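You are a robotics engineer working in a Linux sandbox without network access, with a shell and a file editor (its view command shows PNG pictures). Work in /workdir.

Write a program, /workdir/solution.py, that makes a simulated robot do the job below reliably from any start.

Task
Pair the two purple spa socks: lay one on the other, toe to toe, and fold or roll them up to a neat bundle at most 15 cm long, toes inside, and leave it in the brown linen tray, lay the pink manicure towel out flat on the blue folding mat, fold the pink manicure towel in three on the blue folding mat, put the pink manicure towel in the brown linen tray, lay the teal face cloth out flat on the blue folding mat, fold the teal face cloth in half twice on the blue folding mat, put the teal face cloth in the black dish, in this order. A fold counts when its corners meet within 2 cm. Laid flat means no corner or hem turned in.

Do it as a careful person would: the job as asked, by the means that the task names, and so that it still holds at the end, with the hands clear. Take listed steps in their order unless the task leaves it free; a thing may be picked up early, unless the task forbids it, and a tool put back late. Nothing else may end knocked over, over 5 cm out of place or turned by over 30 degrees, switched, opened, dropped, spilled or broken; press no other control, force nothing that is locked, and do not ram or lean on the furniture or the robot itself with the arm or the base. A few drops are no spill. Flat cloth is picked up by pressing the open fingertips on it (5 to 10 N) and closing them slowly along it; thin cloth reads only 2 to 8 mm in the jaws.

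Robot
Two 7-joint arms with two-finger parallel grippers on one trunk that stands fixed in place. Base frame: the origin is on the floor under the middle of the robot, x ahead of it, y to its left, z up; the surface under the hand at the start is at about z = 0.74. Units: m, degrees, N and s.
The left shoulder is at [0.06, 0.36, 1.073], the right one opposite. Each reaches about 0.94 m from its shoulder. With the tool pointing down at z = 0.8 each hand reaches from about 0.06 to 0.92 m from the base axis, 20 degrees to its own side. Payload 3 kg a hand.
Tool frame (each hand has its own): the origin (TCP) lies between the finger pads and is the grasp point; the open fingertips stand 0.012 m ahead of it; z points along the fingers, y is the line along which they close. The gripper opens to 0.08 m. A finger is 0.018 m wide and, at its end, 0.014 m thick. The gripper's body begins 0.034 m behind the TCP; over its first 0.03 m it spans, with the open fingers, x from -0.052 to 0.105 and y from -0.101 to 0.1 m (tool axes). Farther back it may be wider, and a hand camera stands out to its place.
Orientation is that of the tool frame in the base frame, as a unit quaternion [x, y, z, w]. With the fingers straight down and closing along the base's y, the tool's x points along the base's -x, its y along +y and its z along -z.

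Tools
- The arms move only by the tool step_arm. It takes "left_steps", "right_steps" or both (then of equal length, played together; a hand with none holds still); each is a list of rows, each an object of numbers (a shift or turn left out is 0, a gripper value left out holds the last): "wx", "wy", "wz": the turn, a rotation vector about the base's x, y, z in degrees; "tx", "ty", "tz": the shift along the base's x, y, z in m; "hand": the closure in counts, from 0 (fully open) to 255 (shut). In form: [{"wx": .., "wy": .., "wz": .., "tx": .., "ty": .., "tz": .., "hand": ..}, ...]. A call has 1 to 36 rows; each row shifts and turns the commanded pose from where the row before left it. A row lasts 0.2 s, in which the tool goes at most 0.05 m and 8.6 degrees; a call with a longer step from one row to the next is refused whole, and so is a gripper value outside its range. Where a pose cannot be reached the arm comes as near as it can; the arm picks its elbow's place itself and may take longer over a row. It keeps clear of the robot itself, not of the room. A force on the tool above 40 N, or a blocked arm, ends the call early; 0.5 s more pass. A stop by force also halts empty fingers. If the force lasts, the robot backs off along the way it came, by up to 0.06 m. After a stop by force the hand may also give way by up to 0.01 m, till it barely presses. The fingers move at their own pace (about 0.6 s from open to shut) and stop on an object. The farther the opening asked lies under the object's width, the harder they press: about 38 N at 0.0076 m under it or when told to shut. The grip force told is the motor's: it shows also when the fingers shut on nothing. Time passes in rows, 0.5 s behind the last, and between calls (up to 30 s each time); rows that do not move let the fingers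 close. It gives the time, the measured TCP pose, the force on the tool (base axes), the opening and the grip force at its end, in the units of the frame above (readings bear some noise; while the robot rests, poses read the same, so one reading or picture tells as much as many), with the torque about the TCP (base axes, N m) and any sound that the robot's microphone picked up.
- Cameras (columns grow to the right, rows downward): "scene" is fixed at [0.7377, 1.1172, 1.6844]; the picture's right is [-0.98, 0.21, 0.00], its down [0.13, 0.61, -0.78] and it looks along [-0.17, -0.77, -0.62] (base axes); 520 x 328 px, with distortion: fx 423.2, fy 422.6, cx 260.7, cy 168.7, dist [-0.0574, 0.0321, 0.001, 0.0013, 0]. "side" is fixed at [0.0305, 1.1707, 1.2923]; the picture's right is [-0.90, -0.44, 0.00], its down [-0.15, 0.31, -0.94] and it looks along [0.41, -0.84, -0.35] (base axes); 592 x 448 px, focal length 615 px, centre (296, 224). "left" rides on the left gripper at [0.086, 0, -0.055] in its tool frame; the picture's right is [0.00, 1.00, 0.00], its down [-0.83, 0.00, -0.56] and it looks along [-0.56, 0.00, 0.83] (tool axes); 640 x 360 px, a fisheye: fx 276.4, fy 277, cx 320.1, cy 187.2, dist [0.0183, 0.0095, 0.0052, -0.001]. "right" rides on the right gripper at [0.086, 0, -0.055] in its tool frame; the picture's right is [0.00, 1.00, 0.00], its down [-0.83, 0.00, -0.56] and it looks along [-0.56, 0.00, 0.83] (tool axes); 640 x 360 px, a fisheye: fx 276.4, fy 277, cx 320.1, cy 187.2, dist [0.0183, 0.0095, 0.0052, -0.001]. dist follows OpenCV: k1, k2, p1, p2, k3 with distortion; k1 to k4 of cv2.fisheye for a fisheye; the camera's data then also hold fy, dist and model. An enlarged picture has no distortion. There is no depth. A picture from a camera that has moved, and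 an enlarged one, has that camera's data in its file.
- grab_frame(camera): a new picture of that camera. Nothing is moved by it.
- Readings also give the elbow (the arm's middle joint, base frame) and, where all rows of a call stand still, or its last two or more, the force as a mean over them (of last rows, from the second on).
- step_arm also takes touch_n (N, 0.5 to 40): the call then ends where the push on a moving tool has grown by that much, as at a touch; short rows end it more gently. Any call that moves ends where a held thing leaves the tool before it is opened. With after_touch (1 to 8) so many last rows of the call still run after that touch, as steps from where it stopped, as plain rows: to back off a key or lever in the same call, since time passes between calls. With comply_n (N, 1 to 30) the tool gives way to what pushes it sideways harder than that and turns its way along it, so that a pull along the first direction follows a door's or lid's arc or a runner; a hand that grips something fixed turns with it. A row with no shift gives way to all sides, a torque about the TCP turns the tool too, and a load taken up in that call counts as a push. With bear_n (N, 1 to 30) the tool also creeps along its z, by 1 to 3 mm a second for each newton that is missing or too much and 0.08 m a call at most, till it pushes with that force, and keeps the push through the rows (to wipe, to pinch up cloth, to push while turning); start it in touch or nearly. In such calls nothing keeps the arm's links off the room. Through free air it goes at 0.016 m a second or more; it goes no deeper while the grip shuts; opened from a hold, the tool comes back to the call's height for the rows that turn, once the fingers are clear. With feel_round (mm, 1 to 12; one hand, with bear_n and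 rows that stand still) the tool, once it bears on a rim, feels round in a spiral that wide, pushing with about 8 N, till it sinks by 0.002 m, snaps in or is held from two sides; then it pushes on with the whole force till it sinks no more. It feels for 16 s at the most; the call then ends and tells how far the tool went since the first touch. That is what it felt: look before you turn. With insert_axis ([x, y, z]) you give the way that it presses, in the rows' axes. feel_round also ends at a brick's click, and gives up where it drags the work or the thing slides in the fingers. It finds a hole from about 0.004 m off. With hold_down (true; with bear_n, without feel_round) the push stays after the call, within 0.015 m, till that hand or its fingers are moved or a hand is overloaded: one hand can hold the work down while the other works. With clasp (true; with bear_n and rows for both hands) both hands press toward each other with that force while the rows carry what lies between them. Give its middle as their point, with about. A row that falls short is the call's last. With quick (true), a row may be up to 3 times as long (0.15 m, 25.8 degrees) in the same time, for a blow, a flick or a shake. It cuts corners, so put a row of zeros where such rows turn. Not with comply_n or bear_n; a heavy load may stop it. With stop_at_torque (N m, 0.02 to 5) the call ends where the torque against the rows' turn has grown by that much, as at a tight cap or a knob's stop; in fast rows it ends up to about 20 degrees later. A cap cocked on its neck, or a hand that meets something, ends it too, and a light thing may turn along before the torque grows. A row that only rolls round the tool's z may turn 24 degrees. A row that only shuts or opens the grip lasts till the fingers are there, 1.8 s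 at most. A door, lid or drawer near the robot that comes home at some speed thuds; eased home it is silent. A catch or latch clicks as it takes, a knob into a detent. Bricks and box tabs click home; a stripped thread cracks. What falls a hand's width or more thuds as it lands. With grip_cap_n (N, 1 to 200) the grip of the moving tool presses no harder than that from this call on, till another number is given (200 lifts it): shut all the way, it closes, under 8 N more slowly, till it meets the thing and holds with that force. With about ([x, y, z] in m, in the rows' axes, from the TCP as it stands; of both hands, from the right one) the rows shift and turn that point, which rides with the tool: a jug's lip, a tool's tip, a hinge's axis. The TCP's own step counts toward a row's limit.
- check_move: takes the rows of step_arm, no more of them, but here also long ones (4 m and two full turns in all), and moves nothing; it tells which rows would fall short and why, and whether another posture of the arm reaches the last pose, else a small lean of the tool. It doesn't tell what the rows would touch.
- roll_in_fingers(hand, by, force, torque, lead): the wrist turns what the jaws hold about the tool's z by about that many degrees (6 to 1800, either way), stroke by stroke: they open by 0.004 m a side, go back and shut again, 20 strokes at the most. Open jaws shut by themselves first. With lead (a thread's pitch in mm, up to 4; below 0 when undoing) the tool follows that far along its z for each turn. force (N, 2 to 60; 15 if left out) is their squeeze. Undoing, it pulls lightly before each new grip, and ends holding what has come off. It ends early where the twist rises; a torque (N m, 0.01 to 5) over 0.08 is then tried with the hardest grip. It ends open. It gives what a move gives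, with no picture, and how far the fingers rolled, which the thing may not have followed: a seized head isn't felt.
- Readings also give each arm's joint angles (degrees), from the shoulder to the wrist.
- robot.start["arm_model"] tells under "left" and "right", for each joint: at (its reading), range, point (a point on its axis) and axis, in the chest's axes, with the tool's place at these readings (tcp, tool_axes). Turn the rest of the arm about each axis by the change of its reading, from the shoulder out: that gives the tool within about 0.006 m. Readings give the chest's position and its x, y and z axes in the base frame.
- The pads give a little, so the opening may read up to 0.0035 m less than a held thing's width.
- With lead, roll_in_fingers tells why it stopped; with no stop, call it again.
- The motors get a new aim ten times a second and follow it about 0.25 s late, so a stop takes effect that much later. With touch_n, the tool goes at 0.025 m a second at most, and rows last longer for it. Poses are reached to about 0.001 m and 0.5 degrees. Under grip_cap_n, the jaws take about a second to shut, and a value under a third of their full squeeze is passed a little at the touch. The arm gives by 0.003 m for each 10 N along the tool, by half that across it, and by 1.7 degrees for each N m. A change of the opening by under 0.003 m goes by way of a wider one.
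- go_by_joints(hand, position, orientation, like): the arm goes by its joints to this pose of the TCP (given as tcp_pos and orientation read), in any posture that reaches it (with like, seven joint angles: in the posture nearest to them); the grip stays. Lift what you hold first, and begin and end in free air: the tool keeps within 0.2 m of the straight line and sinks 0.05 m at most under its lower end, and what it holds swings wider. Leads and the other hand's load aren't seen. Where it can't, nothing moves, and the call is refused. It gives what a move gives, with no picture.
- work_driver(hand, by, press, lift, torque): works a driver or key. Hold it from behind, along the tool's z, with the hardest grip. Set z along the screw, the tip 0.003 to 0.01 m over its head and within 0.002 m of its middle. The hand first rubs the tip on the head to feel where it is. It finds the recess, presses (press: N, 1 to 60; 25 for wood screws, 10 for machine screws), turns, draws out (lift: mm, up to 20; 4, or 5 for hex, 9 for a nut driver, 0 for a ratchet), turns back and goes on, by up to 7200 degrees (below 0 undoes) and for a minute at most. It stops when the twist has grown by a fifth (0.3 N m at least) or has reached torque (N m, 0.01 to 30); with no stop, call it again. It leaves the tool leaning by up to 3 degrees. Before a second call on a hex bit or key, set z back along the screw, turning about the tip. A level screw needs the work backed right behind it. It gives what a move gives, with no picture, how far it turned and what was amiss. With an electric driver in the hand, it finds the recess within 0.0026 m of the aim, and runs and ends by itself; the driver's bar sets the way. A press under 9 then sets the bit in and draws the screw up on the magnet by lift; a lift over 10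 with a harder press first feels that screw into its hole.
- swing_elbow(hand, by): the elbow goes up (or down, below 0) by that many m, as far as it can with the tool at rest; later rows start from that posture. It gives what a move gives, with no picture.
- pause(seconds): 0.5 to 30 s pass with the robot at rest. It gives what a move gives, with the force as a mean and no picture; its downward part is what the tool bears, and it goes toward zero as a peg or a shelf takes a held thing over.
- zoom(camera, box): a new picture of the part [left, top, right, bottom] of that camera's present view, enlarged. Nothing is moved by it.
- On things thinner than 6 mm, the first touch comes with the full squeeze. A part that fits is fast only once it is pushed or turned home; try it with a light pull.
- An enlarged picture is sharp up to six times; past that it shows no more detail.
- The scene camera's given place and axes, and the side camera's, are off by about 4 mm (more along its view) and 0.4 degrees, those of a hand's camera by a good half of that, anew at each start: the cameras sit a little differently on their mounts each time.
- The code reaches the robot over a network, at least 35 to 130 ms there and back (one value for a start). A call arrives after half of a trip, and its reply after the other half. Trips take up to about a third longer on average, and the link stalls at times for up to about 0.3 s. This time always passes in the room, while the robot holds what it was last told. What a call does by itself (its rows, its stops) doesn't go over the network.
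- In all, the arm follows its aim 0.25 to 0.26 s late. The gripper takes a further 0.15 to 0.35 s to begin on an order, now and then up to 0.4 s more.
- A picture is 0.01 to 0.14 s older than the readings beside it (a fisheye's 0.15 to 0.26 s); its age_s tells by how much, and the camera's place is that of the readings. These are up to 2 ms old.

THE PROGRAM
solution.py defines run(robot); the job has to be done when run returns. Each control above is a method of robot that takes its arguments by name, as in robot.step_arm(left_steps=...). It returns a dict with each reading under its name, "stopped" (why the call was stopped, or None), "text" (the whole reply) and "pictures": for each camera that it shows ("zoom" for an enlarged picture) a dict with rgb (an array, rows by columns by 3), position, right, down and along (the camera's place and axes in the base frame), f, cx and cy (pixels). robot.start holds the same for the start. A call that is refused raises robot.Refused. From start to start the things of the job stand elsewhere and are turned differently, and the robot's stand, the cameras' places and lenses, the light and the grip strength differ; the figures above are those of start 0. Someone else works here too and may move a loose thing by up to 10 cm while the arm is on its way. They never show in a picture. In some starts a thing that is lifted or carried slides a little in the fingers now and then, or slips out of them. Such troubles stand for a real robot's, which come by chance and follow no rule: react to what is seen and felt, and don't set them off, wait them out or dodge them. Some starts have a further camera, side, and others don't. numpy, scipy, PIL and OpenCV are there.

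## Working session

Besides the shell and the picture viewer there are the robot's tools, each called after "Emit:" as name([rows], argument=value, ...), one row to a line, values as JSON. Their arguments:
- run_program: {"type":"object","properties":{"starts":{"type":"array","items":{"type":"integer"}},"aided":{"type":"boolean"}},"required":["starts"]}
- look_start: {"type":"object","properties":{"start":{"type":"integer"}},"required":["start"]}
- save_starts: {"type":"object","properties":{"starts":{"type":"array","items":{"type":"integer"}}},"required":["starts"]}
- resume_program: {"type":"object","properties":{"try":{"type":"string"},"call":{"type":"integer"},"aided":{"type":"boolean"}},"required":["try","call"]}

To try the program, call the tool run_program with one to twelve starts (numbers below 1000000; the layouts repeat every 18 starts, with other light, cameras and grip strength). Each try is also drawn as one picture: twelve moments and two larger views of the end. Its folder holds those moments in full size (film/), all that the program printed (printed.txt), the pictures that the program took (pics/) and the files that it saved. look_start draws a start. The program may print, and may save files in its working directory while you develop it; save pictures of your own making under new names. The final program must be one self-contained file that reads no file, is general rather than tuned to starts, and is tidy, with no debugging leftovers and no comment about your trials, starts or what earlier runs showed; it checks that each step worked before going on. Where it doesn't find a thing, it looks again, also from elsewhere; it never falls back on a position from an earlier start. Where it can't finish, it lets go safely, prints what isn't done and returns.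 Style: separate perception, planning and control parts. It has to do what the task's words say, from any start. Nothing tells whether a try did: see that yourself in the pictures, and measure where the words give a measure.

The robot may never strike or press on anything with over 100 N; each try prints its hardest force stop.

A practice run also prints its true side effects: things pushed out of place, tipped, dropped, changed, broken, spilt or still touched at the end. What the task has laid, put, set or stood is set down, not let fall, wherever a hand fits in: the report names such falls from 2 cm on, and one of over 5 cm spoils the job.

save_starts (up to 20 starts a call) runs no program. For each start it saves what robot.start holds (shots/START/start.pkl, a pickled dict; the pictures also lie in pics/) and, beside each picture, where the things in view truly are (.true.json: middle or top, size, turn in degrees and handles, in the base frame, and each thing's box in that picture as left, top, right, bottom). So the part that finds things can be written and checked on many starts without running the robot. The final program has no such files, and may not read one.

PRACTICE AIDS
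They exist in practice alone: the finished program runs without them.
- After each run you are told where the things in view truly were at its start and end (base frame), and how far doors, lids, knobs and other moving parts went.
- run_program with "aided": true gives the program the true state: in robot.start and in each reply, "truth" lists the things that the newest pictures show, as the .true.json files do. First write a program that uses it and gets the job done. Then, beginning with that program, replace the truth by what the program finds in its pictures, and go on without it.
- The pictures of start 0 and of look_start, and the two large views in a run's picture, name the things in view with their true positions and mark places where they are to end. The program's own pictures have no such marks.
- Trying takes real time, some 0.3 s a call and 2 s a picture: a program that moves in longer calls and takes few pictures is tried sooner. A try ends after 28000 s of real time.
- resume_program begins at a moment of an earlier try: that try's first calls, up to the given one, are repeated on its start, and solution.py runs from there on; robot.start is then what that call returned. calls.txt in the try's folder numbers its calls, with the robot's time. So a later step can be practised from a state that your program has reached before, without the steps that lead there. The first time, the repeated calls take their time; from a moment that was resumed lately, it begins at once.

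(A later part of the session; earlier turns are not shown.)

```bash
cd /workdir/dev; cat p2_planning.py
```

```text
# ======================================================================== planning

ROW_TIME = 0.2
LONGEST_STRETCH = 0.695
SHORTEST_STRETCH = 0.255
NARROWEST_SPAN = 0.178      # between the two hands
TRAVEL_Z = 0.87             # the hands pass over everything on the table at this height
LAYER = 0.0035              # one thickness of cloth
FLOOR_Z = TABLE_Z + 0.004   # the inside of the tray and of the dish
YAW_MIDDLE = {"left": -75.0, "right": 75.0}     # the middle of each wrist's range


@dataclass(frozen=True, eq=False)
class Pose:
    """A hand's place. Yaw is where its back faces (the camera is on the opposite side) and
    the jaws close across that; pitch swings the fingers that way and roll to the left of it."""
    position: np.ndarray
    yaw: float = 0.0
    pitch: float = 0.0
    roll: float = 0.0

    @property
    def rotation(self):
        return (Rotation.from_euler("ZYX", [self.yaw, -self.pitch, self.roll], degrees=True)
                * Rotation.from_quat([0, 1, 0, 0]))

    @staticmethod
    def of(position, rotation, hand):
        yaw, pitch, roll = (rotation * Rotation.from_quat([0, 1, 0, 0])).as_euler("ZYX", degrees=True)
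        return Pose(position, wrap(yaw, YAW_MIDDLE[hand]), -pitch, roll)

    @property
    def xy(self):
        return self.position[:2]

    def shifted(self, by):
        return replace(self, position=self.position + by)

    def raised(self, by):
        return self.shifted([0, 0, by])

    def at_height(self, z):
        return replace(self, position=at(self.position, z))

    def moved_to(self, xy, z=None):
        return replace(self, position=at(xy, self.position[2] if z is None else z))

    def rolled(self, way, by):
        """The pose with the fingers swung along the jaws' line, to the side that lies that way."""
        return replace(self, roll=self.roll + by * np.sign(perp(direction(self.yaw)) @ way))

    def as_vector(self):
        return np.r_[self.position, self.yaw, self.pitch, self.roll]

    def towards(self, other, share):
        v = self.as_vector() + share * (other.as_vector() - self.as_vector())
        return Pose(v[:3], *v[3:])


def interpolate(paths, step, turn=8.2):
    """Cut the hands' paths into equally many rows that keep to the step limits."""
    count = max(len(path) for path in paths.values())
    ways = {hand: np.array([p.as_vector() for p in path + path[-1:] * (count - len(path))])
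            for hand, path in paths.items()}
    effort = np.full(count - 1, 1e-6)
    for way in ways.values():
        legs = np.diff(way, axis=0)
        effort = np.maximum.reduce([effort, np.linalg.norm(legs[:, :3], axis=1) / step,
                                    np.linalg.norm(legs[:, 3:], axis=1) / turn])
    run = np.r_[0, np.cumsum(effort)]
    marks = np.linspace(0, run[-1], int(np.ceil(run[-1])) + 1)[1:]
    return {hand: [Pose(v[:3], *v[3:]) for v in np.array([np.interp(marks, run, column) for column in way.T]).T]
            for hand, way in ways.items()}


def rest_pose(hand):
    return Pose(np.array([0.42, 0.46 * SIDE[hand], 1.08]), -30 * SIDE[hand])


def stretch(hand, pose):
    """How far the wrist has to be from the shoulder for this pose."""
    along = pose.rotation.apply([0, 0, 1])
    flange = pose.position - 0.207 * along - SHOULDER[hand]
    axial = flange @ along
    return float(np.hypot(axial, np.linalg.norm(flange - axial * along) - 0.088))


def within_reach(hand, pose, low_roll=14.0):
    """The pose, with the fingers leaning away from the shoulder or towards it as far as it takes to
    reach it. Near the table they roll by low_roll at most; with 0 they keep their roll. A hand that
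    leans away from the other one keeps most of that lean."""
    away, most_back = direction(heading(pose.position - SHOULDER[hand]) - pose.yaw), 6
    if stretch(hand, pose) < SHORTEST_STRETCH:
        away, most_back = -away, 6 if pose.pitch > 2 else 22
        if not low_roll:
            away[0] = np.copysign(max(abs(away[0]), 0.5), away[0])
    most_pitch = max(pose.pitch, np.interp(pose.position[2], [0.78, TRAVEL_Z], [25, 50]))
    most_roll = max(abs(pose.roll), np.interp(pose.position[2], [0.78, TRAVEL_Z], [low_roll, 30]))
    for lean in np.arange(0, 48, 1.5):
        leaning = replace(pose, pitch=min(pose.pitch + max(lean * away[0], -most_back), most_pitch),
                          roll=float(np.clip(pose.roll + lean * away[1] * (low_roll > 0), -most_roll, most_roll)))
        if SHORTEST_STRETCH <= stretch(hand, leaning) <= LONGEST_STRETCH:
            break
    return leaning


def can_reach(hand, pose):
    return 0.215 < stretch(hand, pose) < LONGEST_STRETCH + 0.005


def clears_wall(pose, mat):
    """Whether the gripper's body keeps off the wall behind the table."""
    body = [(x, y, z) for x in (-0.052, 0.105) for y in (-0.101, 0.101) for z in (-0.034, -0.12)]
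    return (pose.position + pose.rotation.apply(body))[:, 0].max() < mat.centre[0] + WALL_BEHIND_MAT - 0.01


def hover(poses, height=0.06):
    return {hand: within_reach(hand, pose.raised(height)) for hand, pose in poses.items()}


def view_poses(hand, target, height, baseline=0.10):
    """Two poses side by side from which a hand's camera looks down on a place past its fingers."""
    for back in np.arange(0, 0.5, 0.02):
        tilted = Pose(np.zeros(3), 0.0, np.degrees(np.arctan2(back, height)) - 22)
        camera = at(target - X * back, TABLE_Z + height) - tilted.rotation.apply(CAMERA_IN_TOOL)
        poses = [replace(tilted, position=camera + [0, y * SIDE[hand], 0]) for y in (baseline, 0)]
        if all(stretch(hand, pose) <= LONGEST_STRETCH for pose in poses):
            break
    return poses


def nearer_hand(xy):
    return "left" if xy[1] > 0 else "right"


def yaw_for_closing(hand, closing, turn=0.0):
    """The yaw at which the jaws close along a direction, with room for the wrist to turn by that much."""
    return wrap(heading(closing) + 90, (0.8 if abs(turn) > 60 else 0.5) * YAW_MIDDLE[hand] - turn / 2, 180)


@dataclass(frozen=True, eq=False)
class Grip:
    """Where to pinch. The inner finger stays at point while the outer one, which starts an opening
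    away in the direction outward, gathers the cloth against it. Scoop leans the outer finger lower;
    to get under a stack of layers it has to stay lower by the stack's height all the way."""
    point: np.ndarray
    outward: np.ndarray
    height: float
    opening: float
    scoop: float = 0.0
    stack: float = 0.0

    @staticmethod
    def at_edge(edge, outward, height, opening, scoop=3.0, stack=0.0):
        """The grip whose outer finger comes down just outside a point of an edge."""
        return Grip(edge - outward * (opening - 0.005), outward, height, opening, scoop, stack)

    def pose(self, hand, yaw, pitch=0.0):
        place = at(self.point + self.outward * self.opening / 2, self.height + FINGERTIP + 0.006)
        poses = [within_reach(hand, Pose(place, yaw, pitch).rolled(-self.outward, scoop), 0.0)
                 for scoop in (self.scoop, 0.0, 4.0, -4.0)]
        return next((pose for pose in poses if can_reach(hand, pose)), poses[0])

    def pose_for(self, hand, turn=0.0):
        return self.pose(hand, yaw_for_closing(hand, self.outward, turn))

    def closing(self, start, opening):
        """The poses and openings through which a hand shuts. On a stack it leans over about its inner fingertip."""
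        if not self.stack:
            shares = np.linspace(0, 1, int(self.opening / 0.008) + 1)[1:]
            return [(start.shifted(at(-self.outward * share * (opening - 0.004) / 2, 0)), opening * (1 - share)) for share in shares]
        inner = -np.sign(start.rotation.apply([0, 1, 0]) @ at(self.outward, 0))
        pivot, stages = start.position + start.rotation.apply([0, inner * opening / 2, FINGERTIP]), []
        for width in np.linspace(opening, 0.012, 11)[1:]:
            lean = min(20.0, np.degrees(np.arcsin(self.stack / (width + FINGER_THICKNESS))))
            pose = start.rolled(-self.outward, max(0.0, lean - abs(start.roll)))
            stages.append((replace(pose, position=pivot - pose.rotation.apply([0, inner * width / 2, FINGERTIP])), width))
        return stages + [(stages[-1][0], 0.0)]


def corner_grip(cloth, corner, outward, opening):
    """The grip nearest a corner that has cloth all the way from the inner finger to the outer one."""
    steps = np.arange(-0.09, 0.091, 0.002)
    offsets = np.array(np.meshgrid(steps, steps)).reshape(2, -1).T
    middles = corner.on_map + offsets[np.argsort(np.linalg.norm(offsets, axis=1))]
    spots = [outward * a + perp(outward) * b
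             for a in (-opening / 2 - 0.009, 0, opening / 2 - 0.008) for b in (-0.009, 0.009)]
    middle = middles[np.argmax(sum(cloth.shape.grid.sample(cloth.shape.mask, middles + spot) for spot in spots))]
    heights = [cloth.height_near(middle + outward * a * (opening / 2 + 0.007)) for a in (-1, 0, 1)]
    point = cloth.true_place(middle, np.median(heights)) - outward * opening / 2
    scoop = float(np.interp(heights[0] - heights[2], [0.003, 0.018], [0, 8]))
    return Grip(point, outward, max(np.median(heights), MAT_Z + LAYER), opening, scoop)


def hem_grips(cloth, a, b):
    """The grips at two corners, both gathering from the hem between them."""
    across = perp(unit(b.point - a.point))
    outward = -across * np.sign(across @ (cloth.shape.middle - a.point))
    return [corner_grip(cloth, corner, outward, 0.055) for corner in (a, b)]


def top_grip(cloth, place, outward):
    """A grip on the top layer of a cloth."""
    top = cloth.height_near(place, 0.02)
    return Grip(cloth.true_place(place, top) - outward * 0.02, outward, top, 0.045)


def hem_pulls(outline, way, by):
    """Where to press on the hem that faces that way, and how to draw it outward by that much."""
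    a, b, c, d = outline.facing(way)
    outward, inset = unit(a + b - c - d), unit(b - a) * 0.03
    return {Grip(point - outward * 0.05, outward, MAT_Z + LAYER, 0.02): outward * by for point in (a + inset, b - inset)}


def trail(end, way, hang, surface, drag=0.03):
    """Places of a hand that lays a hanging cloth down so that it trails behind, moving that way."""
    return [at(end - way * (hang + drag + 0.02), surface + hang + 0.04),
            at(end - way * (hang + drag - 0.035), surface + hang - 0.03),
            at(end - way * (0.03 + drag), surface + 0.052),
            at(end, surface + FINGERTIP + 0.028)]


def fold_arc(hand, start, end):
    """Poses that carry an edge up and over, low enough not to drag the part that stays."""
    width = dist(start.position, end.position)
    return [within_reach(hand, start.towards(end, share).raised(rise * width), 6.0)
            for share, rise in ((0.06, 0.09), (0.25, 0.23), (0.5, 0.33), (0.75, 0.25), (0.94, 0.09), (1.0, 0.0))]


def outward_lean(yaw, span):
    """How far two hands that stand back to back must lean apart to keep the arms clear."""
    return max(22 * min(1.0, abs(wrap(yaw + 90, 0, 180)) / 60), float(np.interp(span, [0.145, 0.235], [22, 0])))


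def hand_pair(middle, span, yaw, way=X, roll=0.0):
    """Both hands back to back; yaw is the heading from the left hand to the right one."""
    half, lean = at(direction(yaw), 0) * span / 2, outward_lean(yaw, span)
    return {"left": within_reach("left", Pose(middle - half, yaw, lean).rolled(way, roll)),
            "right": within_reach("right", Pose(middle + half, yaw + 180, lean).rolled(way, roll))}


def single_options(grip):
    """The ways to take a grip with one hand, as grips and poses, the nearer hand first."""
    nearer = nearer_hand(grip.point)
    return [({hand: grip}, {hand: grip.pose_for(hand)}) for hand in (nearer, OTHER[nearer])]


def pair_options(first, second):
    """The ways to share two grips between the hands, as grips and poses, the easier way first."""
    options = []
    for left, right in ((first, second), (second, first)):
        yaw = wrap(heading(right.point - left.point), -90)
        lean = outward_lean(yaw, dist(left.point, right.point))
        poses = {"left": left.pose("left", yaw, lean), "right": right.pose("right", yaw + 180, lean)}
        is_roomy = abs(yaw + 90) < 128 and dist(left.point, right.point) > NARROWEST_SPAN
        if is_roomy and all(can_reach(hand, pose) for hand, pose in poses.items()):
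            effort = max(abs(stretch(hand, Pose(p.position, p.yaw, lean)) - 0.45) for hand, p in poses.items())
            options.append((effort + abs(yaw + 90) / 300, {"left": left, "right": right}, poses))
    return [option[1:] for option in sorted(options, key=lambda option: option[0])]


def pinched(grips, poses):
    """Where the hands may get to as they pinch, with a margin towards one another."""
    middle = np.mean([pose.xy for pose in poses.values()], 0)
    return {hand: within_reach(hand, pose.moved_to(grips[hand].point + unit(middle - pose.xy) * 0.01, MAT_Z + FINGERTIP))
            for hand, pose in poses.items()}


def by_hand(stages):
    """A list of poses for both hands as a path for each."""
    return {hand: [stage[hand] for stage in stages] for hand in stages[0]}


def sock_swing(hand, start, end, anchor, bulge):
    """Poses that lift one end of a sock while the other stays at anchor, swing it out towards bulge so
    that the heel comes down on that side, and lay it at end."""
    lift, length = 0.22, dist(start.xy, anchor)
    slack = min(0.99, (length - lift + 0.025) / length)
    stops = ((start, slack, lift, 0.3, 0), (end, slack, lift, 1, 0.096), (end, 0.84, 0.08, 1, 0.12), (end, 0.96, 0.035, 1, 0.042))
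    return [within_reach(hand, start.towards(end, done).moved_to(anchor + (over.xy - anchor) * share + bulge * out,
                                                                   TABLE_Z + FINGERTIP + height))
            for over, share, height, done, out in stops] + [within_reach(hand, end, 6.0)]


def rate_corner(corner):
    """How good a corner is to lift the cloth by."""
    return corner.likeness + 0.2 * (corner.angle < 110) - 4 * max(0, corner.point[0] - 0.74)


def rate_hems(shape, corners, linen):
    """Pairs of corners within reach of both hands, with the chance that they lie on one hem. On a cloth that
    is half open the hems lie straight, so two corners whose edges do not aim at each other are opposite ones."""
    cells = shape.points[::50]
    unaimed = np.interp(shape.area / linen.area, [0.46, 0.52], [0.4, 0.05])
    rated = []
    for a, b in combinations(corners, 2):
        span = b.point - a.point
        length = np.linalg.norm(span)
        if not 0.16 < length < linen.length + 0.02 or max(a.point[0], b.point[0]) > 0.76:
            continue
        aim_a, aim_b = (np.exp(-(min(abs(turn_between(edge, towards)) for edge in corner.edges) / 16) ** 2)
                        for corner, towards in ((a, span), (b, -span)))
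        both = a.likeness * b.likeness * (unaimed + (1 - unaimed) * (aim_a + aim_b) / 2)
        one = max(a.likeness * aim_a, b.likeness * aim_b) * min(1.0, length / linen.width) ** 2
        straight = aim_a * aim_b * min(1.0, length / linen.width) ** 2
        one_sided = np.clip(abs(np.mean(cross(span, cells - a.on_map) > 0) - 0.5) / 0.3 - 0.5, 0.05, 1)
        easy_to_lay = 1.4 if length > linen.width + 0.04 else 1.0
        rated.append(((both + 0.22 * one + 0.03 * straight) * one_sided * easy_to_lay, a, b))
    return rated


def place_on_mat(mat, linen):
    """Where to lay a cloth: well on the mat, and as far from the shoulders and the tray as that allows."""
    slack = np.array([mat.width - linen.width, mat.length - linen.length]) / 2 - 0.027
    return mat.centre + np.clip(np.array([0.55, linen.length / 2 - 0.13]) - mat.centre, -slack, slack)


def laying_options(linen, place, middle, yaw, span, side, bite):
    """Ways for two hands that hold a hem to lay the cloth out at place, the best first: the direction
    in which they move, the stages that swing them round, and those that lay it down."""
    by_short_hem = linen.length > linen.width > span
    size = linen.length if by_short_hem else linen.width
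    hang = size - bite + 0.008
    across = sorted((-180, 0), key=lambda goal: abs(goal - yaw))
    goals = across + [-90] if by_short_hem else [-90] + across * (linen.length == linen.width)
    for goal in goals:
        way = perp(direction(goal)) * side
        stops = trail(place + way * (hang - size / 2 + 0.01), way, hang, MAT_Z, 0.025)
        swing = [hand_pair(middle + (stops[0] - middle) * share, span - 0.006, yaw + (goal - yaw) * share)
                 for share in (0.2, 0.4, 0.6, 0.8, 1.0)]
        laying = [hand_pair(stop, span - 0.003, goal, way, roll) for stop, roll in zip(stops[1:], (0, 0, 18))]
        yield way, swing, laying


@dataclass(frozen=True, eq=False)
class Fold:
    """The side that faces way is laid over that share of the cloth."""
    way: np.ndarray
    share: float
    layers: int             # how many the flap has; a flap of one layer takes both hands
    top: float              # how far over the mat the fingertips let go of it
    beyond: tuple = (0, 0)  # where its two corners are to lie, from the exact places: further on,
    aside: float = 0.0      # and to the left of the way
    lead: float = 0.0       # how much further the hands go, as the flap falls back a little
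    spread: tuple = (0, 0)  # how far apart the layers' corners lie even then, along the way and aside

    def goals(self, outline):
        """Where the two corners of the flap are to lie."""
        a, b, c, d = outline.facing(self.way)
        exact = np.array([a + (d - a) * self.share, b + (c - b) * self.share])
        return exact + np.outer(self.beyond, unit(c + d - a - b)) + unit(b - a) * self.aside

    def errors(self, ends, goals, outline):
        """How far each corner of the flap lies from its goal: further on, and aside. Lower layers that show
        beyond the flap count rather than the goal, since the whole cloth may have slid. Aside the flap is
        taken as a whole; of a double one, only the first end has corners of the cloth."""
        aside = unit(goals[1] - goals[0])
        errors = (ends - goals) @ np.c_[perp(aside), aside]
        if self.share == 1:
            inside = (outline.facing(self.way)[[3, 2]] - ends) @ perp(aside)
            errors[:, 0] = np.where(inside > 0.006 * self.layers, -inside - self.beyond, errors[:, 0])
        errors[:, 1] = errors[:, 1].mean() if self.layers == 1 else errors[0, 1]
        return errors

    def gap(self, errors):
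        """How far apart corners that should meet may be with these errors."""
        return np.linalg.norm(np.abs(errors) + self.spread, axis=1).max()

    def mendable(self, errors):
        """The part of the errors that drawing the flap undoes. Pushed back, or drawn aside
        if it is double, it would take the layers under it along."""
        return np.c_[np.minimum(errors[:, 0], 0), errors[:, 1] * (self.layers == 1)]

    def lanes(self, ends, inset):
        """The points between two ends at which the hands work."""
        step = unit(ends[1] - ends[0]) * inset
        return [ends[0] + step, ends[1] - step] if self.layers == 1 else [ends.mean(0)]

    def moves(self, outline):
        """Each grip, with the place to which its point goes."""
        corners = outline.facing(self.way)
        outward, moves = unit(corners[:2].sum(0) - corners[2:].sum(0)), {}
        for edge, goal in zip(self.lanes(corners[:2], 0.016), self.lanes(self.goals(outline), 0.016)):
            grip = Grip.at_edge(edge, outward, MAT_Z + LAYER + 0.0115 * (self.layers - 1), 0.045, 3.0 * self.layers)
            moves[grip] = goal + outward * (dist(edge, grip.point) - self.lead)
        return moves

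    def nudges(self, ends, errors):
        """Where to press on a flap whose corners lie at ends and how to draw it to undo these errors, and by
        how much a hand that does so alone has to turn."""
        aside = unit(ends[1] - ends[0])
        grips = [Grip(lane - perp(aside) * 0.02, -perp(aside), MAT_Z + 0.6 * self.top, 0.05) for lane in self.lanes(ends, 0.025)]
        pulls = -errors * [1.1, 1.25] @ np.array([perp(aside), aside])
        if len(grips) == 1:
            return {grips[0]: pulls.mean(0)}, heading([dist(*ends), errors[0, 0] - errors[1, 0]])
        return dict(zip(grips, pulls)), 0.0

    def sides_after(self, outline):
        """The lengths that the outline's sides should have after the fold, beginning with the fold line."""
        return Outline(outline.facing(self.way), 0).sides * np.array([1, 1 - self.share / 2] * 2)

    def misfit(self, before, after):
        """How far the outline after the fold is from what it should be."""
        return max(np.abs(Outline(after.facing(self.way), 0).sides - self.sides_after(before)).max(), after.stray)


# The inner layer of a double fold takes the shorter way round and comes out ahead of the outer one,
# so the face cloth's first flap is laid a little aside.
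TOWEL_FOLDS = (Fold(Y, 2 / 3, 1, 0.013, beyond=(-0.006, -0.006), spread=(0.004, 0)), Fold(-Y, 1.0, 1, 0.023, lead=0.002))
FACE_CLOTH_FOLDS = (Fold(-X, 1.0, 1, 0.013, beyond=(-0.004, -0.004), aside=0.009, spread=(0.002, 0.008)),
                    Fold(Y, 1.0, 2, 0.028, beyond=(-0.004, 0.001), lead=0.0, spread=((0.006, 0.001), (0.002, 0))))


@dataclass(frozen=True, eq=False)
class Tow:
    """How a folded cloth is towed into its container by one raised end. That is an open end, where the
    layers can slide back to where they were; gripping a folded edge would roll it."""
    container: Thing
    lead: np.ndarray    # the way that end faces on the mat
    bite: float         # the jaws' opening as they come down on it
    scoop: float
    stack: float
    force: float        # with which they press on it
    height: float       # of the fingertips over the mat on the way
    last_height: float  # and over the container's floor when they let go
    length: float       # how far behind the hand the cloth bears on the table
    beyond: float       # how much further the hand goes, as the cloth falls back

    def grip(self, outline, lead):
        """The grip on the end that faces lead."""
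        a, b, c, d = outline.facing(lead)
        return Grip.at_edge((a + b) / 2, unit(a + b - c - d), MAT_Z + 0.022, self.bite, self.scoop, self.stack)

    def berth(self, shape, mat):
        """Where the cloth is to lie in the container, the way it comes in, and the places it passes on its way there."""
        if self.container is TRAY:
            _, goal, way = tray_halves(shape)
            return goal, way, [goal - way * 0.16 + X * 0.02]
        way = shape.side_towards(direction(-65))[0]
        gate = shape.centre - way * 0.115
        past_tray = np.maximum(gate + [-0.015, 0.10], mat.centre + [0.19, -0.11])
        return shape.centre, way, [past_tray, gate]

    def approach(self, hand, start, outward, stops):
        """Poses that raise the end and tow it through some places, the hand turning as the cloth does."""
        first = start.moved_to(start.xy - outward * self.height / 3.5, MAT_Z + FINGERTIP + self.height)
        tail, poses = first.xy - outward * self.length, [first]
        for before, after in zip([first.xy] + stops, stops):
            for place in np.linspace(before, after, int(dist(before, after) / 0.04) + 2)[1:]:
                tail = place + unit(tail - place) * self.length
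                poses.append(Pose(at(place, first.position[2]), first.yaw + turn_between(outward, place - tail)))
        return [within_reach(hand, pose, 6.0) for pose in poses]

    def landing(self, hand, end, way, yaw):
        """Poses that bring the held end in that way and lower it at end."""
        last = Pose(at(end + way * self.beyond, FLOOR_Z + FINGERTIP + self.last_height), yaw)
        above = last.moved_to(last.xy - way * 0.05, MAT_Z + FINGERTIP + self.height)
        return [within_reach(hand, pose, 6.0) for pose in (above, last)]


TOWEL_TOW = Tow(TRAY, X, bite=0.06, scoop=3.0, stack=0.0, force=7.0, height=0.075, last_height=0.034, length=0.14, beyond=0.008)
FACE_CLOTH_TOW = Tow(DISH, X, bite=0.056, scoop=8.0, stack=0.014, force=9.0, height=0.06, last_height=0.028, length=0.08, beyond=0.013)


def sock_lane(hand, mat, base, shapes):
    """Where to lay out a sock: the place of its toe end, the way to trail it and the way its foot points."""
    if hand == "right":
        return mat.centre + Y * 0.15, Y, Y
    if base:
        way = unit(base.toe - base.cuff)
        beside = perp(way) * np.sign(perp(way) @ (mat.centre + [0.04, 0.38] - base.shape.middle))
        return base.toe - base.foot * 0.05 + beside * 0.135, way, base.foot
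    taken = np.concatenate([shape.outline[:, 1] for shape in shapes])
    lanes = [mat.centre + offset for offset in ([-0.08, 0.36], [-0.08, 0.51], [-0.11, 0.18])]
    return max(lanes, key=lambda lane: min(np.abs(taken - lane[1]).min(), 0.09)), -X, -X


def tray_halves(tray):
    """The middles of the tray's near half and far half, and the way along them away from the mat."""
    outward, half = tray.side_towards(X)
    return tray.centre - outward * (half / 2 - 0.003), tray.centre + outward * (half / 2 - 0.011), tray.side_towards(-Y)[0]


def bundle_grip(cloth, outward):
    """A grip that reaches right through the bundle, over its last fold, which faces outward."""
    points = cloth.surface[:, :2]
    middle = points.mean(0)
    edge = middle + outward * (np.percentile((points - middle) @ outward, 99) - 0.01)
    return Grip.at_edge(edge, outward, TABLE_Z + 0.025, FULL_OPENING)


def bundle_route(grip, tray, mat):
    """The hand that takes the bundle, where it brings it, and whether that is in the tray.
    If not, it is a place on the bare table beside the mat that both hands reach."""
    near, _, way = tray_halves(tray)
    if dist(grip.point, SHOULDER["right"][:2]) < 0.8 and can_reach("right", grip.pose_for("right")):
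        return "right", near - way * 0.045, True
    return "left", mat.centre + [-0.085, mat.length / 2 + 0.075], False


def bundle_landing(hand, end, way):
    """Poses that set the bundle down while moving that way, so that what hangs from the fingers trails behind."""
    return [within_reach(hand, pose, 8.0) for pose in (end.shifted(at(-way * V.get("trail", 0.035), 0.045)), end)]
```

```bash
cd /workdir/dev; cat p3_control.py; cat r16.py r17.py
```

```text
# ======================================================================== control

MOST_ROWS = 36


class Unfinished(Exception):
    """A step of the job that could not be done."""


def closure(opening):
    return int(round(255 * np.clip(1 - opening / FULL_OPENING, 0, 1)))


def shift_row(shift):
    return dict(zip(("tx", "ty", "tz"), map(float, shift)))


def rows_along(poses, most_turn=8.55):
    """The shifts and turns that lead from each pose to the next."""
    rows = []
    for before, after in zip(poses, poses[1:]):
        turn = (after.rotation * before.rotation.inv()).as_rotvec(degrees=True)
        turn *= min(1.0, most_turn / (np.linalg.norm(turn) + 1e-9))
        rows.append(dict(shift_row(after.position - before.position), **dict(zip(("wx", "wy", "wz"), map(float, turn)))))
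    return rows


class Arms:
    """Moves the two hands through poses and works their grippers."""

    def __init__(self, robot):
        self.robot = robot
        self.state = dict(robot.start)
        self.home_joints = {hand: list(robot.start[hand + "_joint angles"]) for hand in HANDS}
        _D["arms"] = self  # DEV

    def position(self, hand):
        return np.array(self.state[hand + "_tcp_pos"], float)

    def rotation(self, hand):
        return Rotation.from_quat(self.state[hand + "_orientation"])

    def opening(self, hand):
        return self.state[hand + "_opening"]

    def push(self, hand):
        return self.state[hand + "_wrist_force"][2]

    def holds(self, hand):
        return 0.0009 < self.opening(hand) < 0.045 and self.state[hand + "_grip_force"] > 2

    def span(self):
        return dist(self.position("left"), self.position("right"))

    def pose(self, hand):
        """The pose that the arm is told to hold: where it is, less what it gives under a push."""
        give = 0.0003 * self.push(hand) if self.push(hand) > 2.5 else 0.0
        return Pose.of(self.position(hand) - [0, 0, give], self.rotation(hand), hand)

    def elbow_lean(self, hand):
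        """How far the elbow is to the side of the upright plane through shoulder and wrist."""
        wrist = self.position(hand) - self.rotation(hand).apply([0, 0, 0.207]) - SHOULDER[hand]
        return abs(cross(unit(wrist[:2]), (self.state[hand + "_elbow"] - SHOULDER[hand])[:2]))

    def _step(self, rows, **options):
        reply = self.robot.step_arm(**{hand + "_steps": r for hand, r in rows.items()}, **options)
        self.state.update(reply)
        if reply["stopped"] and "as was asked" not in reply["stopped"]: note("stopped:", reply["stopped"][:130])  # DEV
        trace(self)  # DEV
        return not reply["stopped"]

    def _from_here(self, paths):
        return {hand: [self.pose(hand)] + (path if isinstance(path, list) else [path]) for hand, path in paths.items()}

    def can_follow(self, paths):
        """Whether the arms would get through these poses."""
        paths = self._from_here(paths)
        rows = {hand + "_steps": rows_along([paths[hand][0]] + track, 180)
                for hand, track in interpolate(paths, 0.12, 30).items()}
        try:
            reply = self.robot.check_move(**rows)
        except self.robot.Refused:
            note("check refused")  # DEV
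            return False
        if "every row" not in reply["text"]: note("check", reply["text"][:150], len(next(iter(rows.values()))))  # DEV
        return not any("would fall short" in key for key in reply)

    def move(self, paths, speed=0.24, opening=None, settle=0, within=0.01, **options):
        """Take each hand through its poses, in step with the other; True if all arrive."""
        paths = self._from_here(paths)
        rows = {hand: rows_along([paths[hand][0]] + track) + [{}] * settle
                for hand, track in interpolate(paths, speed * ROW_TIME).items()}
        for hand, width in (opening or {}).items():
            rows[hand][0]["hand"] = closure(width)
        for first in range(0, len(next(iter(rows.values()))), MOST_ROWS):
            if not self._step({hand: r[first:first + MOST_ROWS] for hand, r in rows.items()}, **options):
                return False

        def arrived():
            return all(dist(self.position(hand), path[-1].position) < within for hand, path in paths.items())

        if not arrived():
            self._step({hand: [{}] * 2 for hand in paths})
            note("lag", {h: (self.position(h) - p[-1].position).round(3) for h, p in paths.items()}, {h: (p[-1].as_vector().round(2), round(stretch(h, p[-1]), 3)) for h, p in paths.items()})  # DEV
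        return arrived()

    def route(self, poses):
        """Paths over the things on the table to these poses; a hand with none goes to rest."""
        crowded = dist(self.position("left")[:2], self.position("right")[:2]) < 0.38
        paths = {}
        for hand in HANDS:
            here, there = self.pose(hand), poses.get(hand) or rest_pose(hand)
            first, last = (pose.at_height(max(pose.position[2], TRAVEL_Z)) for pose in (here, there))
            stops = [first] + [first.shifted([0.03, 0.12 * SIDE[hand], 0.03])] * crowded
            stops += [stops[-1].towards(last, 0.5), last]
            paths[hand] = [within_reach(hand, pose) for pose in stops] + [there]
        return paths

    def travel(self, poses, opening=None, settle=0):
        """Go to these poses with empty hands; if the arms get stuck, try again from rest."""
        if self.move(self.route(poses), opening=opening, settle=settle):
            return True
        self.withdraw()
        return self.move(self.route(poses), opening=opening, settle=settle)

    def withdraw(self):
        """Bring the hands to rest one at a time, by the joints where the straight way is barred."""
        for hand in HANDS + HANDS:
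            rest = rest_pose(hand)
            if dist(self.position(hand), rest.position) < 0.01:
                continue
            path = {hand: self.route({})[hand]}
            if self.can_follow(path) and self.move(path):
                continue
            self.lift([hand], max(TRAVEL_Z - self.position(hand)[2], 0.01))
            self._go_by_joints(hand, rest)

    def _go_by_joints(self, hand, pose):
        """Go to a pose in free air, in the posture nearest to the one at the start."""
        with suppress(self.robot.Refused):
            self.state.update(self.robot.go_by_joints(hand=hand, position=pose.position.tolist(), like=self.home_joints[hand],
                                                      orientation=pose.rotation.as_quat().tolist()))
        note("by joints", hand, self.state[hand + "_joint angles"], round(self.elbow_lean(hand), 3))  # DEV

    def straighten(self):
        """Bring an elbow that has drifted to the side upright again, and untwist the upper arm."""
        for hand in HANDS:
            if self.elbow_lean(hand) > 0.11 and abs(self.state[hand + "_joint angles"][2]) < 85:
                note("elbow", hand, round(self.elbow_lean(hand), 3), self.state[hand + "_joint angles"])  # DEV
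                with suppress(self.robot.Refused):
                    self.state.update(self.robot.swing_elbow(hand=hand, by=0.25))
            if abs(self.state[hand + "_joint angles"][2]) >= 85:
                note("twisted", hand, round(self.elbow_lean(hand), 3), self.state[hand + "_joint angles"])  # DEV
                self._go_by_joints(hand, self.pose(hand))

    def lift(self, hands, by=0.06):
        return self.move(hover({hand: self.pose(hand) for hand in hands}, by))

    def open_jaws(self, hands, opening, shift, rows):
        """Open the jaws evenly while the hands shift."""
        return self._step({hand: [dict(shift_row(np.asarray(shift) / rows), hand=closure(width))
                                  for width in np.linspace(self.opening(hand), opening, rows + 1)[1:]] for hand in hands})

    def press(self, hands, force):
        """Creep down till the fingertips bear on what lies under them; False if an arm is stopped."""
        for rows in (6, 5, 5, 5):
            if not self._step({hand: [{}] * rows for hand in hands}, bear_n=force):
                return False
            if all(self.push(hand) > 0.6 * force for hand in hands):
                break
        return True

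    def pinch(self, grips, force):
        """Press the open fingertips on the cloth and sweep the outer ones up to the inner ones."""
        if not self.press(grips, force):
            return False
        steps = {}
        for hand, grip in grips.items():
            poses, widths = zip(*grip.closing(self.pose(hand), self.opening(hand)))
            steps[hand] = [dict(row, hand=closure(width)) for row, width in zip(rows_along((self.pose(hand),) + poses), widths)]
        if not self._step(steps, bear_n=force) or any(self.state[hand + "_grip_force"] < 15 for hand in grips):
            self._step({hand: [{"hand": closure(0.0)}] * 2 for hand in grips})
        note("pinch", {h: (round(float(self.position(h)[2]), 4), self.opening(h), self.state[h + "_grip_force"], self.push(h)) for h in grips})  # DEV
        return all(self.holds(hand) for hand in grips)

    def pull_taut(self, widest):
        """Draw the two hands apart till the cloth between them is taut."""
        apart = unit(self.position("left") - self.position("right"))
        count = int(np.clip((widest - self.span()) / 0.006, 1, MOST_ROWS - 1))
        self._step({hand: [shift_row(apart * step * SIDE[hand]) for step in [0.003] * count + [-0.004]] for hand in HANDS},
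                   touch_n=3.0, after_touch=1)

    def carry(self, paths, speed, settle=0):
        """Move with cloth in the hands; if that fails, set it down and return False."""
        if self.move(paths, speed, settle=settle, within=0.035) and all(self.holds(hand) for hand in paths):
            return True
        self.set_down(list(paths))
        return False

    def set_down(self, hands):
        """Lower what the hands hold till it lies on something, and let go."""
        if any(self.holds(hand) for hand in hands):
            for height, options in ((0.83, {}), (0.775, {"touch_n": 4.0})):
                self.move({hand: within_reach(hand, self.pose(hand).at_height(min(height, self.position(hand)[2] - 0.001)))
                           for hand in hands}, 0.15, **options)
        self.let_go(hands)

    def finish(self):
        """Set down whatever is still held and bring the hands clear of everything."""
        with suppress(self.robot.Refused):
            holding = [hand for hand in HANDS if self.holds(hand)]
            if holding:
                self.set_down(holding)
            self.withdraw()

    def let_go(self, hands, opening=0.045):
        if not self.open_jaws(hands, opening, [0, 0, 0.004], 3):
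            self._step({hand: [{"hand": closure(opening)}] for hand in hands})
        self.lift(hands)

    def smooth_off(self, hands, way, opening):
        """Let go with the fingertips on the cloth, so that the outer one smooths the pinched end out."""
        self._step({hand: [{}] * 3 for hand in hands}, bear_n=3.0)
        self.open_jaws(hands, opening, at(way * (opening / 2 - 0.003), 0), 4)
        self.lift(hands)

    def slip_off(self, hands, way, by=0.045, opening=0.06, rise=0.0):
        """Let go just above the table while moving on, so that the hem runs out of the fingers."""
        self.open_jaws(hands, opening, at(way * by, rise), 5)
        self.move({hand: self.pose(hand).shifted(at(way * 0.004, 0.002)) for hand in hands}, settle=1)
        self.lift(hands, 0.05)

    def sweep_off(self, hands, way):
        """Let go of a folded flap and brush its edge over, that way."""
        self.open_jaws(hands, 0.05, at(way * 0.015, 0.003), 3)
        self.move({hand: [within_reach(hand, self.pose(hand).shifted(at(way * ahead, up)), 6.0)
                          for ahead, up in ((0.008, 0.012), (0.045, 0.018), (0.05, 0.07))] for hand in hands}, 0.1)


class Eyes:
    """Takes the hands' cameras to the things and remembers where they were seen."""

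    SEARCH = [np.array(place) for place in ((0.45, -0.2), (0.75, -0.2), (0.5, 0.35), (0.75, 0.2), (0.45, -0.5),
                                            (0.75, -0.5), (0.35, 0.1), (0.75, 0.5))]

    def __init__(self, robot, arms):
        self.robot, self.arms = robot, arms
        self.lenses = {}
        self.offsets = dict.fromkeys(HANDS, 0.0)
        self.dazzled = set()    # the hands whose cameras have washed a cloth out
        self.windows = {}       # for each thing the middle and the half size of the place to look at
        self.mat = None

    def _picture(self, hand, box=None):
        if box is None:
            picture = self.lenses[hand] = self.robot.grab_frame(camera=hand)["pictures"][hand]
        else:
            reply = self.robot.zoom(camera=hand, box=box)
            picture = reply["pictures"]["zoom"]
            _D["truth"] = reply.get("truth")  # DEV
        return dict(picture, position=picture["position"] - picture["along"] * self.offsets[hand] / picture["along"][2])

    def _close_picture(self, hand, points):
        """An enlarged picture from a hand's camera that takes in these points."""
        position, rotation = self.arms.position(hand), self.arms.rotation(hand)
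        axes = rotation.apply(CAMERA_AXES_IN_TOOL)
        lens = dict(self.lenses.get(hand) or self._picture(hand), position=position + rotation.apply(CAMERA_IN_TOOL),
                    right=axes[0], down=axes[1], along=axes[2])
        u, v = project(lens, points)
        rows, cols = lens["rgb"].shape[:2]
        return self._picture(hand, [int(np.clip(u.min(), 0, cols - 40)), int(np.clip(v.min(), 0, rows - 40)),
                                    int(np.clip(u.max(), 40, cols)), int(np.clip(v.max(), 40, rows))])

    def _go_and_look(self, hand, pose):
        self.arms.travel({hand: pose}, opening={hand: FULL_OPENING}, settle=3)

    def _lookout(self, place):
        """The hand that is to look at a place: the other one if the nearer one's camera is too bright."""
        hand = nearer_hand(place + Y * 0.22)
        return OTHER[hand] if self.dazzled == {hand} and self.mat.clearance(place) > 0 else hand

    def _look_at(self, hand, middle, half, z):
        """Look down on a part of the table from two places. A wide picture is less bright than an enlarged one."""
        grid = Grid(middle, half, 0.001)
        border = grid.points(z)[::20, ::20].reshape(-1, 3)
        poses = view_poses(hand, middle, float(np.clip(max(half[0] / 0.46, half[1] / 0.7), 0.28, 0.5)))
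        pictures = []
        for pose in poses:
            self._go_and_look(hand, pose)
            pictures.insert(0, self._picture(hand) if self.dazzled == set(HANDS) else self._close_picture(hand, border))
        self.arms.straighten()
        return grid, pictures

    def expect(self, thing, points, margin=0.05):
        """Note that a thing should now lie around these points."""
        low, high = np.min(points, 0), np.max(points, 0)
        self.windows[thing] = (low + high) / 2, np.minimum((high - low) / 2 + margin, [0.23, 0.34])

    def locate(self, thing):
        """Find a thing in a wide picture from above: where it was last seen, or else all over the table."""
        places = ([self.windows[thing][0]] if thing in self.windows else []) + self.SEARCH
        recentred = 0
        while places:
            place = places.pop(0)
            hand = nearer_hand(place)
            self._go_and_look(hand, view_poses(hand, place, 0.48)[1])
            picture, shapes = self._picture(hand), []
            dump("wide", picture)  # DEV
            for other in THINGS:
                if other is not thing and other in self.windows:
                    continue
                found = find_thing(picture, other, self.mat)[:2 if other is SOCKS else 1]
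                if found and other is MAT:
                    self.mat = found[0]
                if found and self.mat is not None:
                    self.expect(other, np.vstack([shape.box for shape in found]), 0.06)
                    shapes = found if other is thing else shapes
            if shapes and thing.rigid and dist(shapes[0].centre, place) > 0.2 and recentred < 2:
                places.insert(0, shapes[0].centre)
                recentred += 1
            elif shapes:
                return shapes[0]
        raise Unfinished("the " + thing.name + " could not be found")

    def find_mat(self):
        """Find the mat, and use it to tell how high the hands' cameras really are."""
        self.locate(MAT)
        for hand in reversed(HANDS):
            grid, pictures = self._look_at(hand, self.mat.centre, np.array([0.2, 0.29]), MAT_Z)
            self.offsets[hand] += camera_offset(pictures, grid)
            note("offset", hand, self.offsets[hand], self.mat.centre, self.mat.length, self.mat.width)  # DEV

    def watch(self, thing):
        """The cloths of a thing seen from close by, the largest first."""
        cloths = []
        for attempt in range(5):
            if thing not in self.windows or (attempt and not cloths):
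                self.locate(thing)
            hand = self._lookout(self.windows[thing][0])
            grid, pictures = self._look_at(hand, *self.windows[thing], thing.z)
            if hand not in self.dazzled and any(is_washed_out(picture, self.mat) for picture in pictures):
                note("dazzled", hand)  # DEV
                self.dazzled.add(hand)
                return self.watch(thing)
            dump(thing.colour, (pictures, *self.windows[thing], thing.z))  # DEV
            cloths = see_cloths(pictures, grid, thing.z, thing.colour)
            whole = all(cloth.whole for cloth in cloths)
            if cloths:
                self.expect(thing, np.vstack([cloth.shape.outline for cloth in cloths]), 0.045 if whole else 0.09)
                if (whole and cloths[0].is_measured) or attempt == 4:
                    report(thing, cloths)  # DEV
                    return cloths
            note("cut off")  # DEV
        raise Unfinished("the " + thing.name + " could not be seen")

    def shift_of(self, hand, thing, points):
        """How far a thing has been moved, as a hand just above it sees it."""
        picture = self._picture(hand)
        shift = displacement(picture, thing, points, self.mat)
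        if thing.rigid or shift.any(): dump("near" + thing.colour, (picture, points))  # DEV
        return shift


_w=Task.watch
def _watch(self):
    if self.arms.state['clock']>1900 or time.time()-_D['t0']>6300: raise Unfinished('time cap')
    return _w(self)
Task.watch=_watch
_run=run
def run(robot):
    try: _run(robot)
    except Exception: note(traceback.format_exc())
    note('END')
_w=Task.watch
def _watch(self):
    if self.arms.state['clock']>V.get('cap',900) or time.time()-_D['t0']>V.get('wall',4300): raise Unfinished('time cap')
    return _w(self)
Task.watch=_watch
def rot(folds,a): return tuple(replace(f,way=turned(f.way,a).round()) for f in folds)
MODES={'A':(90,-Y,dict(bite=0.056)),'a':(90,-Y,dict(bite=0.066)),'B':(90,X,dict(bite=0.07,scoop=8.0)),'C':(0,X,dict(bite=0.072)),'D':(180,X,dict(bite=0.06,stack=0.0,force=7.0))}
def face_cycles(arms,eyes,order):
    for cycle,mode in enumerate(order):
        a,lead,kw=MODES[mode]; folds=rot(FACE_CLOTH_FOLDS,a); tow=replace(FACE_CLOTH_TOW,lead=lead,**kw)
        t=LinenTask(arms,eyes,FACE_CLOTH,folds,tow); note('CYCLE',cycle,mode)
        while True:
            t.weave=Weave(t.lay_flat()); before=t.cloths[0].outline
            ok=[]
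            for f in folds:
                before=t.cloths[0].outline; ok.append(t.fold(f))
                if f.misfit(before,t.cloths[0].outline)>0.022: ok=None; break
            if ok: break
        folded=t.cloths[0].outline; note('BEFORE',mode,ok,t.is_still_folded(folded,0.0))
        for _ in range(2):
            container=eyes.locate(DISH); turn=t.tow_in(container,lead)
            tag('stowed'); t.watch()
            if turn: break
        o=t.cloths[0].outline; goal,way,_=tow.berth(container,eyes.mat)
        note('VERDICT',mode,t.is_still_folded(folded,turn),'in',container.contains(t.cloths[0]),'clear %.4f'%container.clearance(o.corners).min(),'off',(o.middle-goal)@np.c_[way,perp(way)],'skew %d'%wrap(heading(o.corners[1]-o.corners[0])-heading(container.axis),0,90))
        if arms.state['clock']>V['cap']-170: break
        t.unfurl(top_grip(t.cloths[0],t.cloths[0].shape.middle,direction(60*cycle+startno()*30)),place_on_mat(eyes.mat,FACE_CLOTH),2.5)
def run(robot):
    s=startno(); k=[72,73,75,77,78,80,81,83,85,86,87,68].index(s); V.update(cap=1150,spy=1)
    try:
        arms=Arms(robot); eyes=Eyes(robot,arms); eyes.find_mat()
        socks=SockTask(arms,eyes)
        if s!=75:
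            try: socks.perform(); note('SOCKS done')
            except Unfinished as e: note('SOCKS failed',e)
        if s==75:
            t=LinenTask(arms,eyes,TOWEL,TOWEL_FOLDS,TOWEL_TOW); t.perform(); note('TOWEL done')
        if s==80:
            note('RECOVERY'); socks.lay_out(socks.cloths[0].shape,None); eyes.locate(SOCKS); socks.perform(); note('SOCKS done again')
        face_cycles(arms,eyes,{72:'ACBa',87:'aBCA',85:'BAaC',68:'CaAB',73:'ADaB',77:'DaAC',78:'aBDA',80:'ABCa',81:'BaAD',83:'CAaD',86:'DABa',75:'aABC'}[s])
    except Exception: note(traceback.format_exc())
    arms.finish(); note('END')
```

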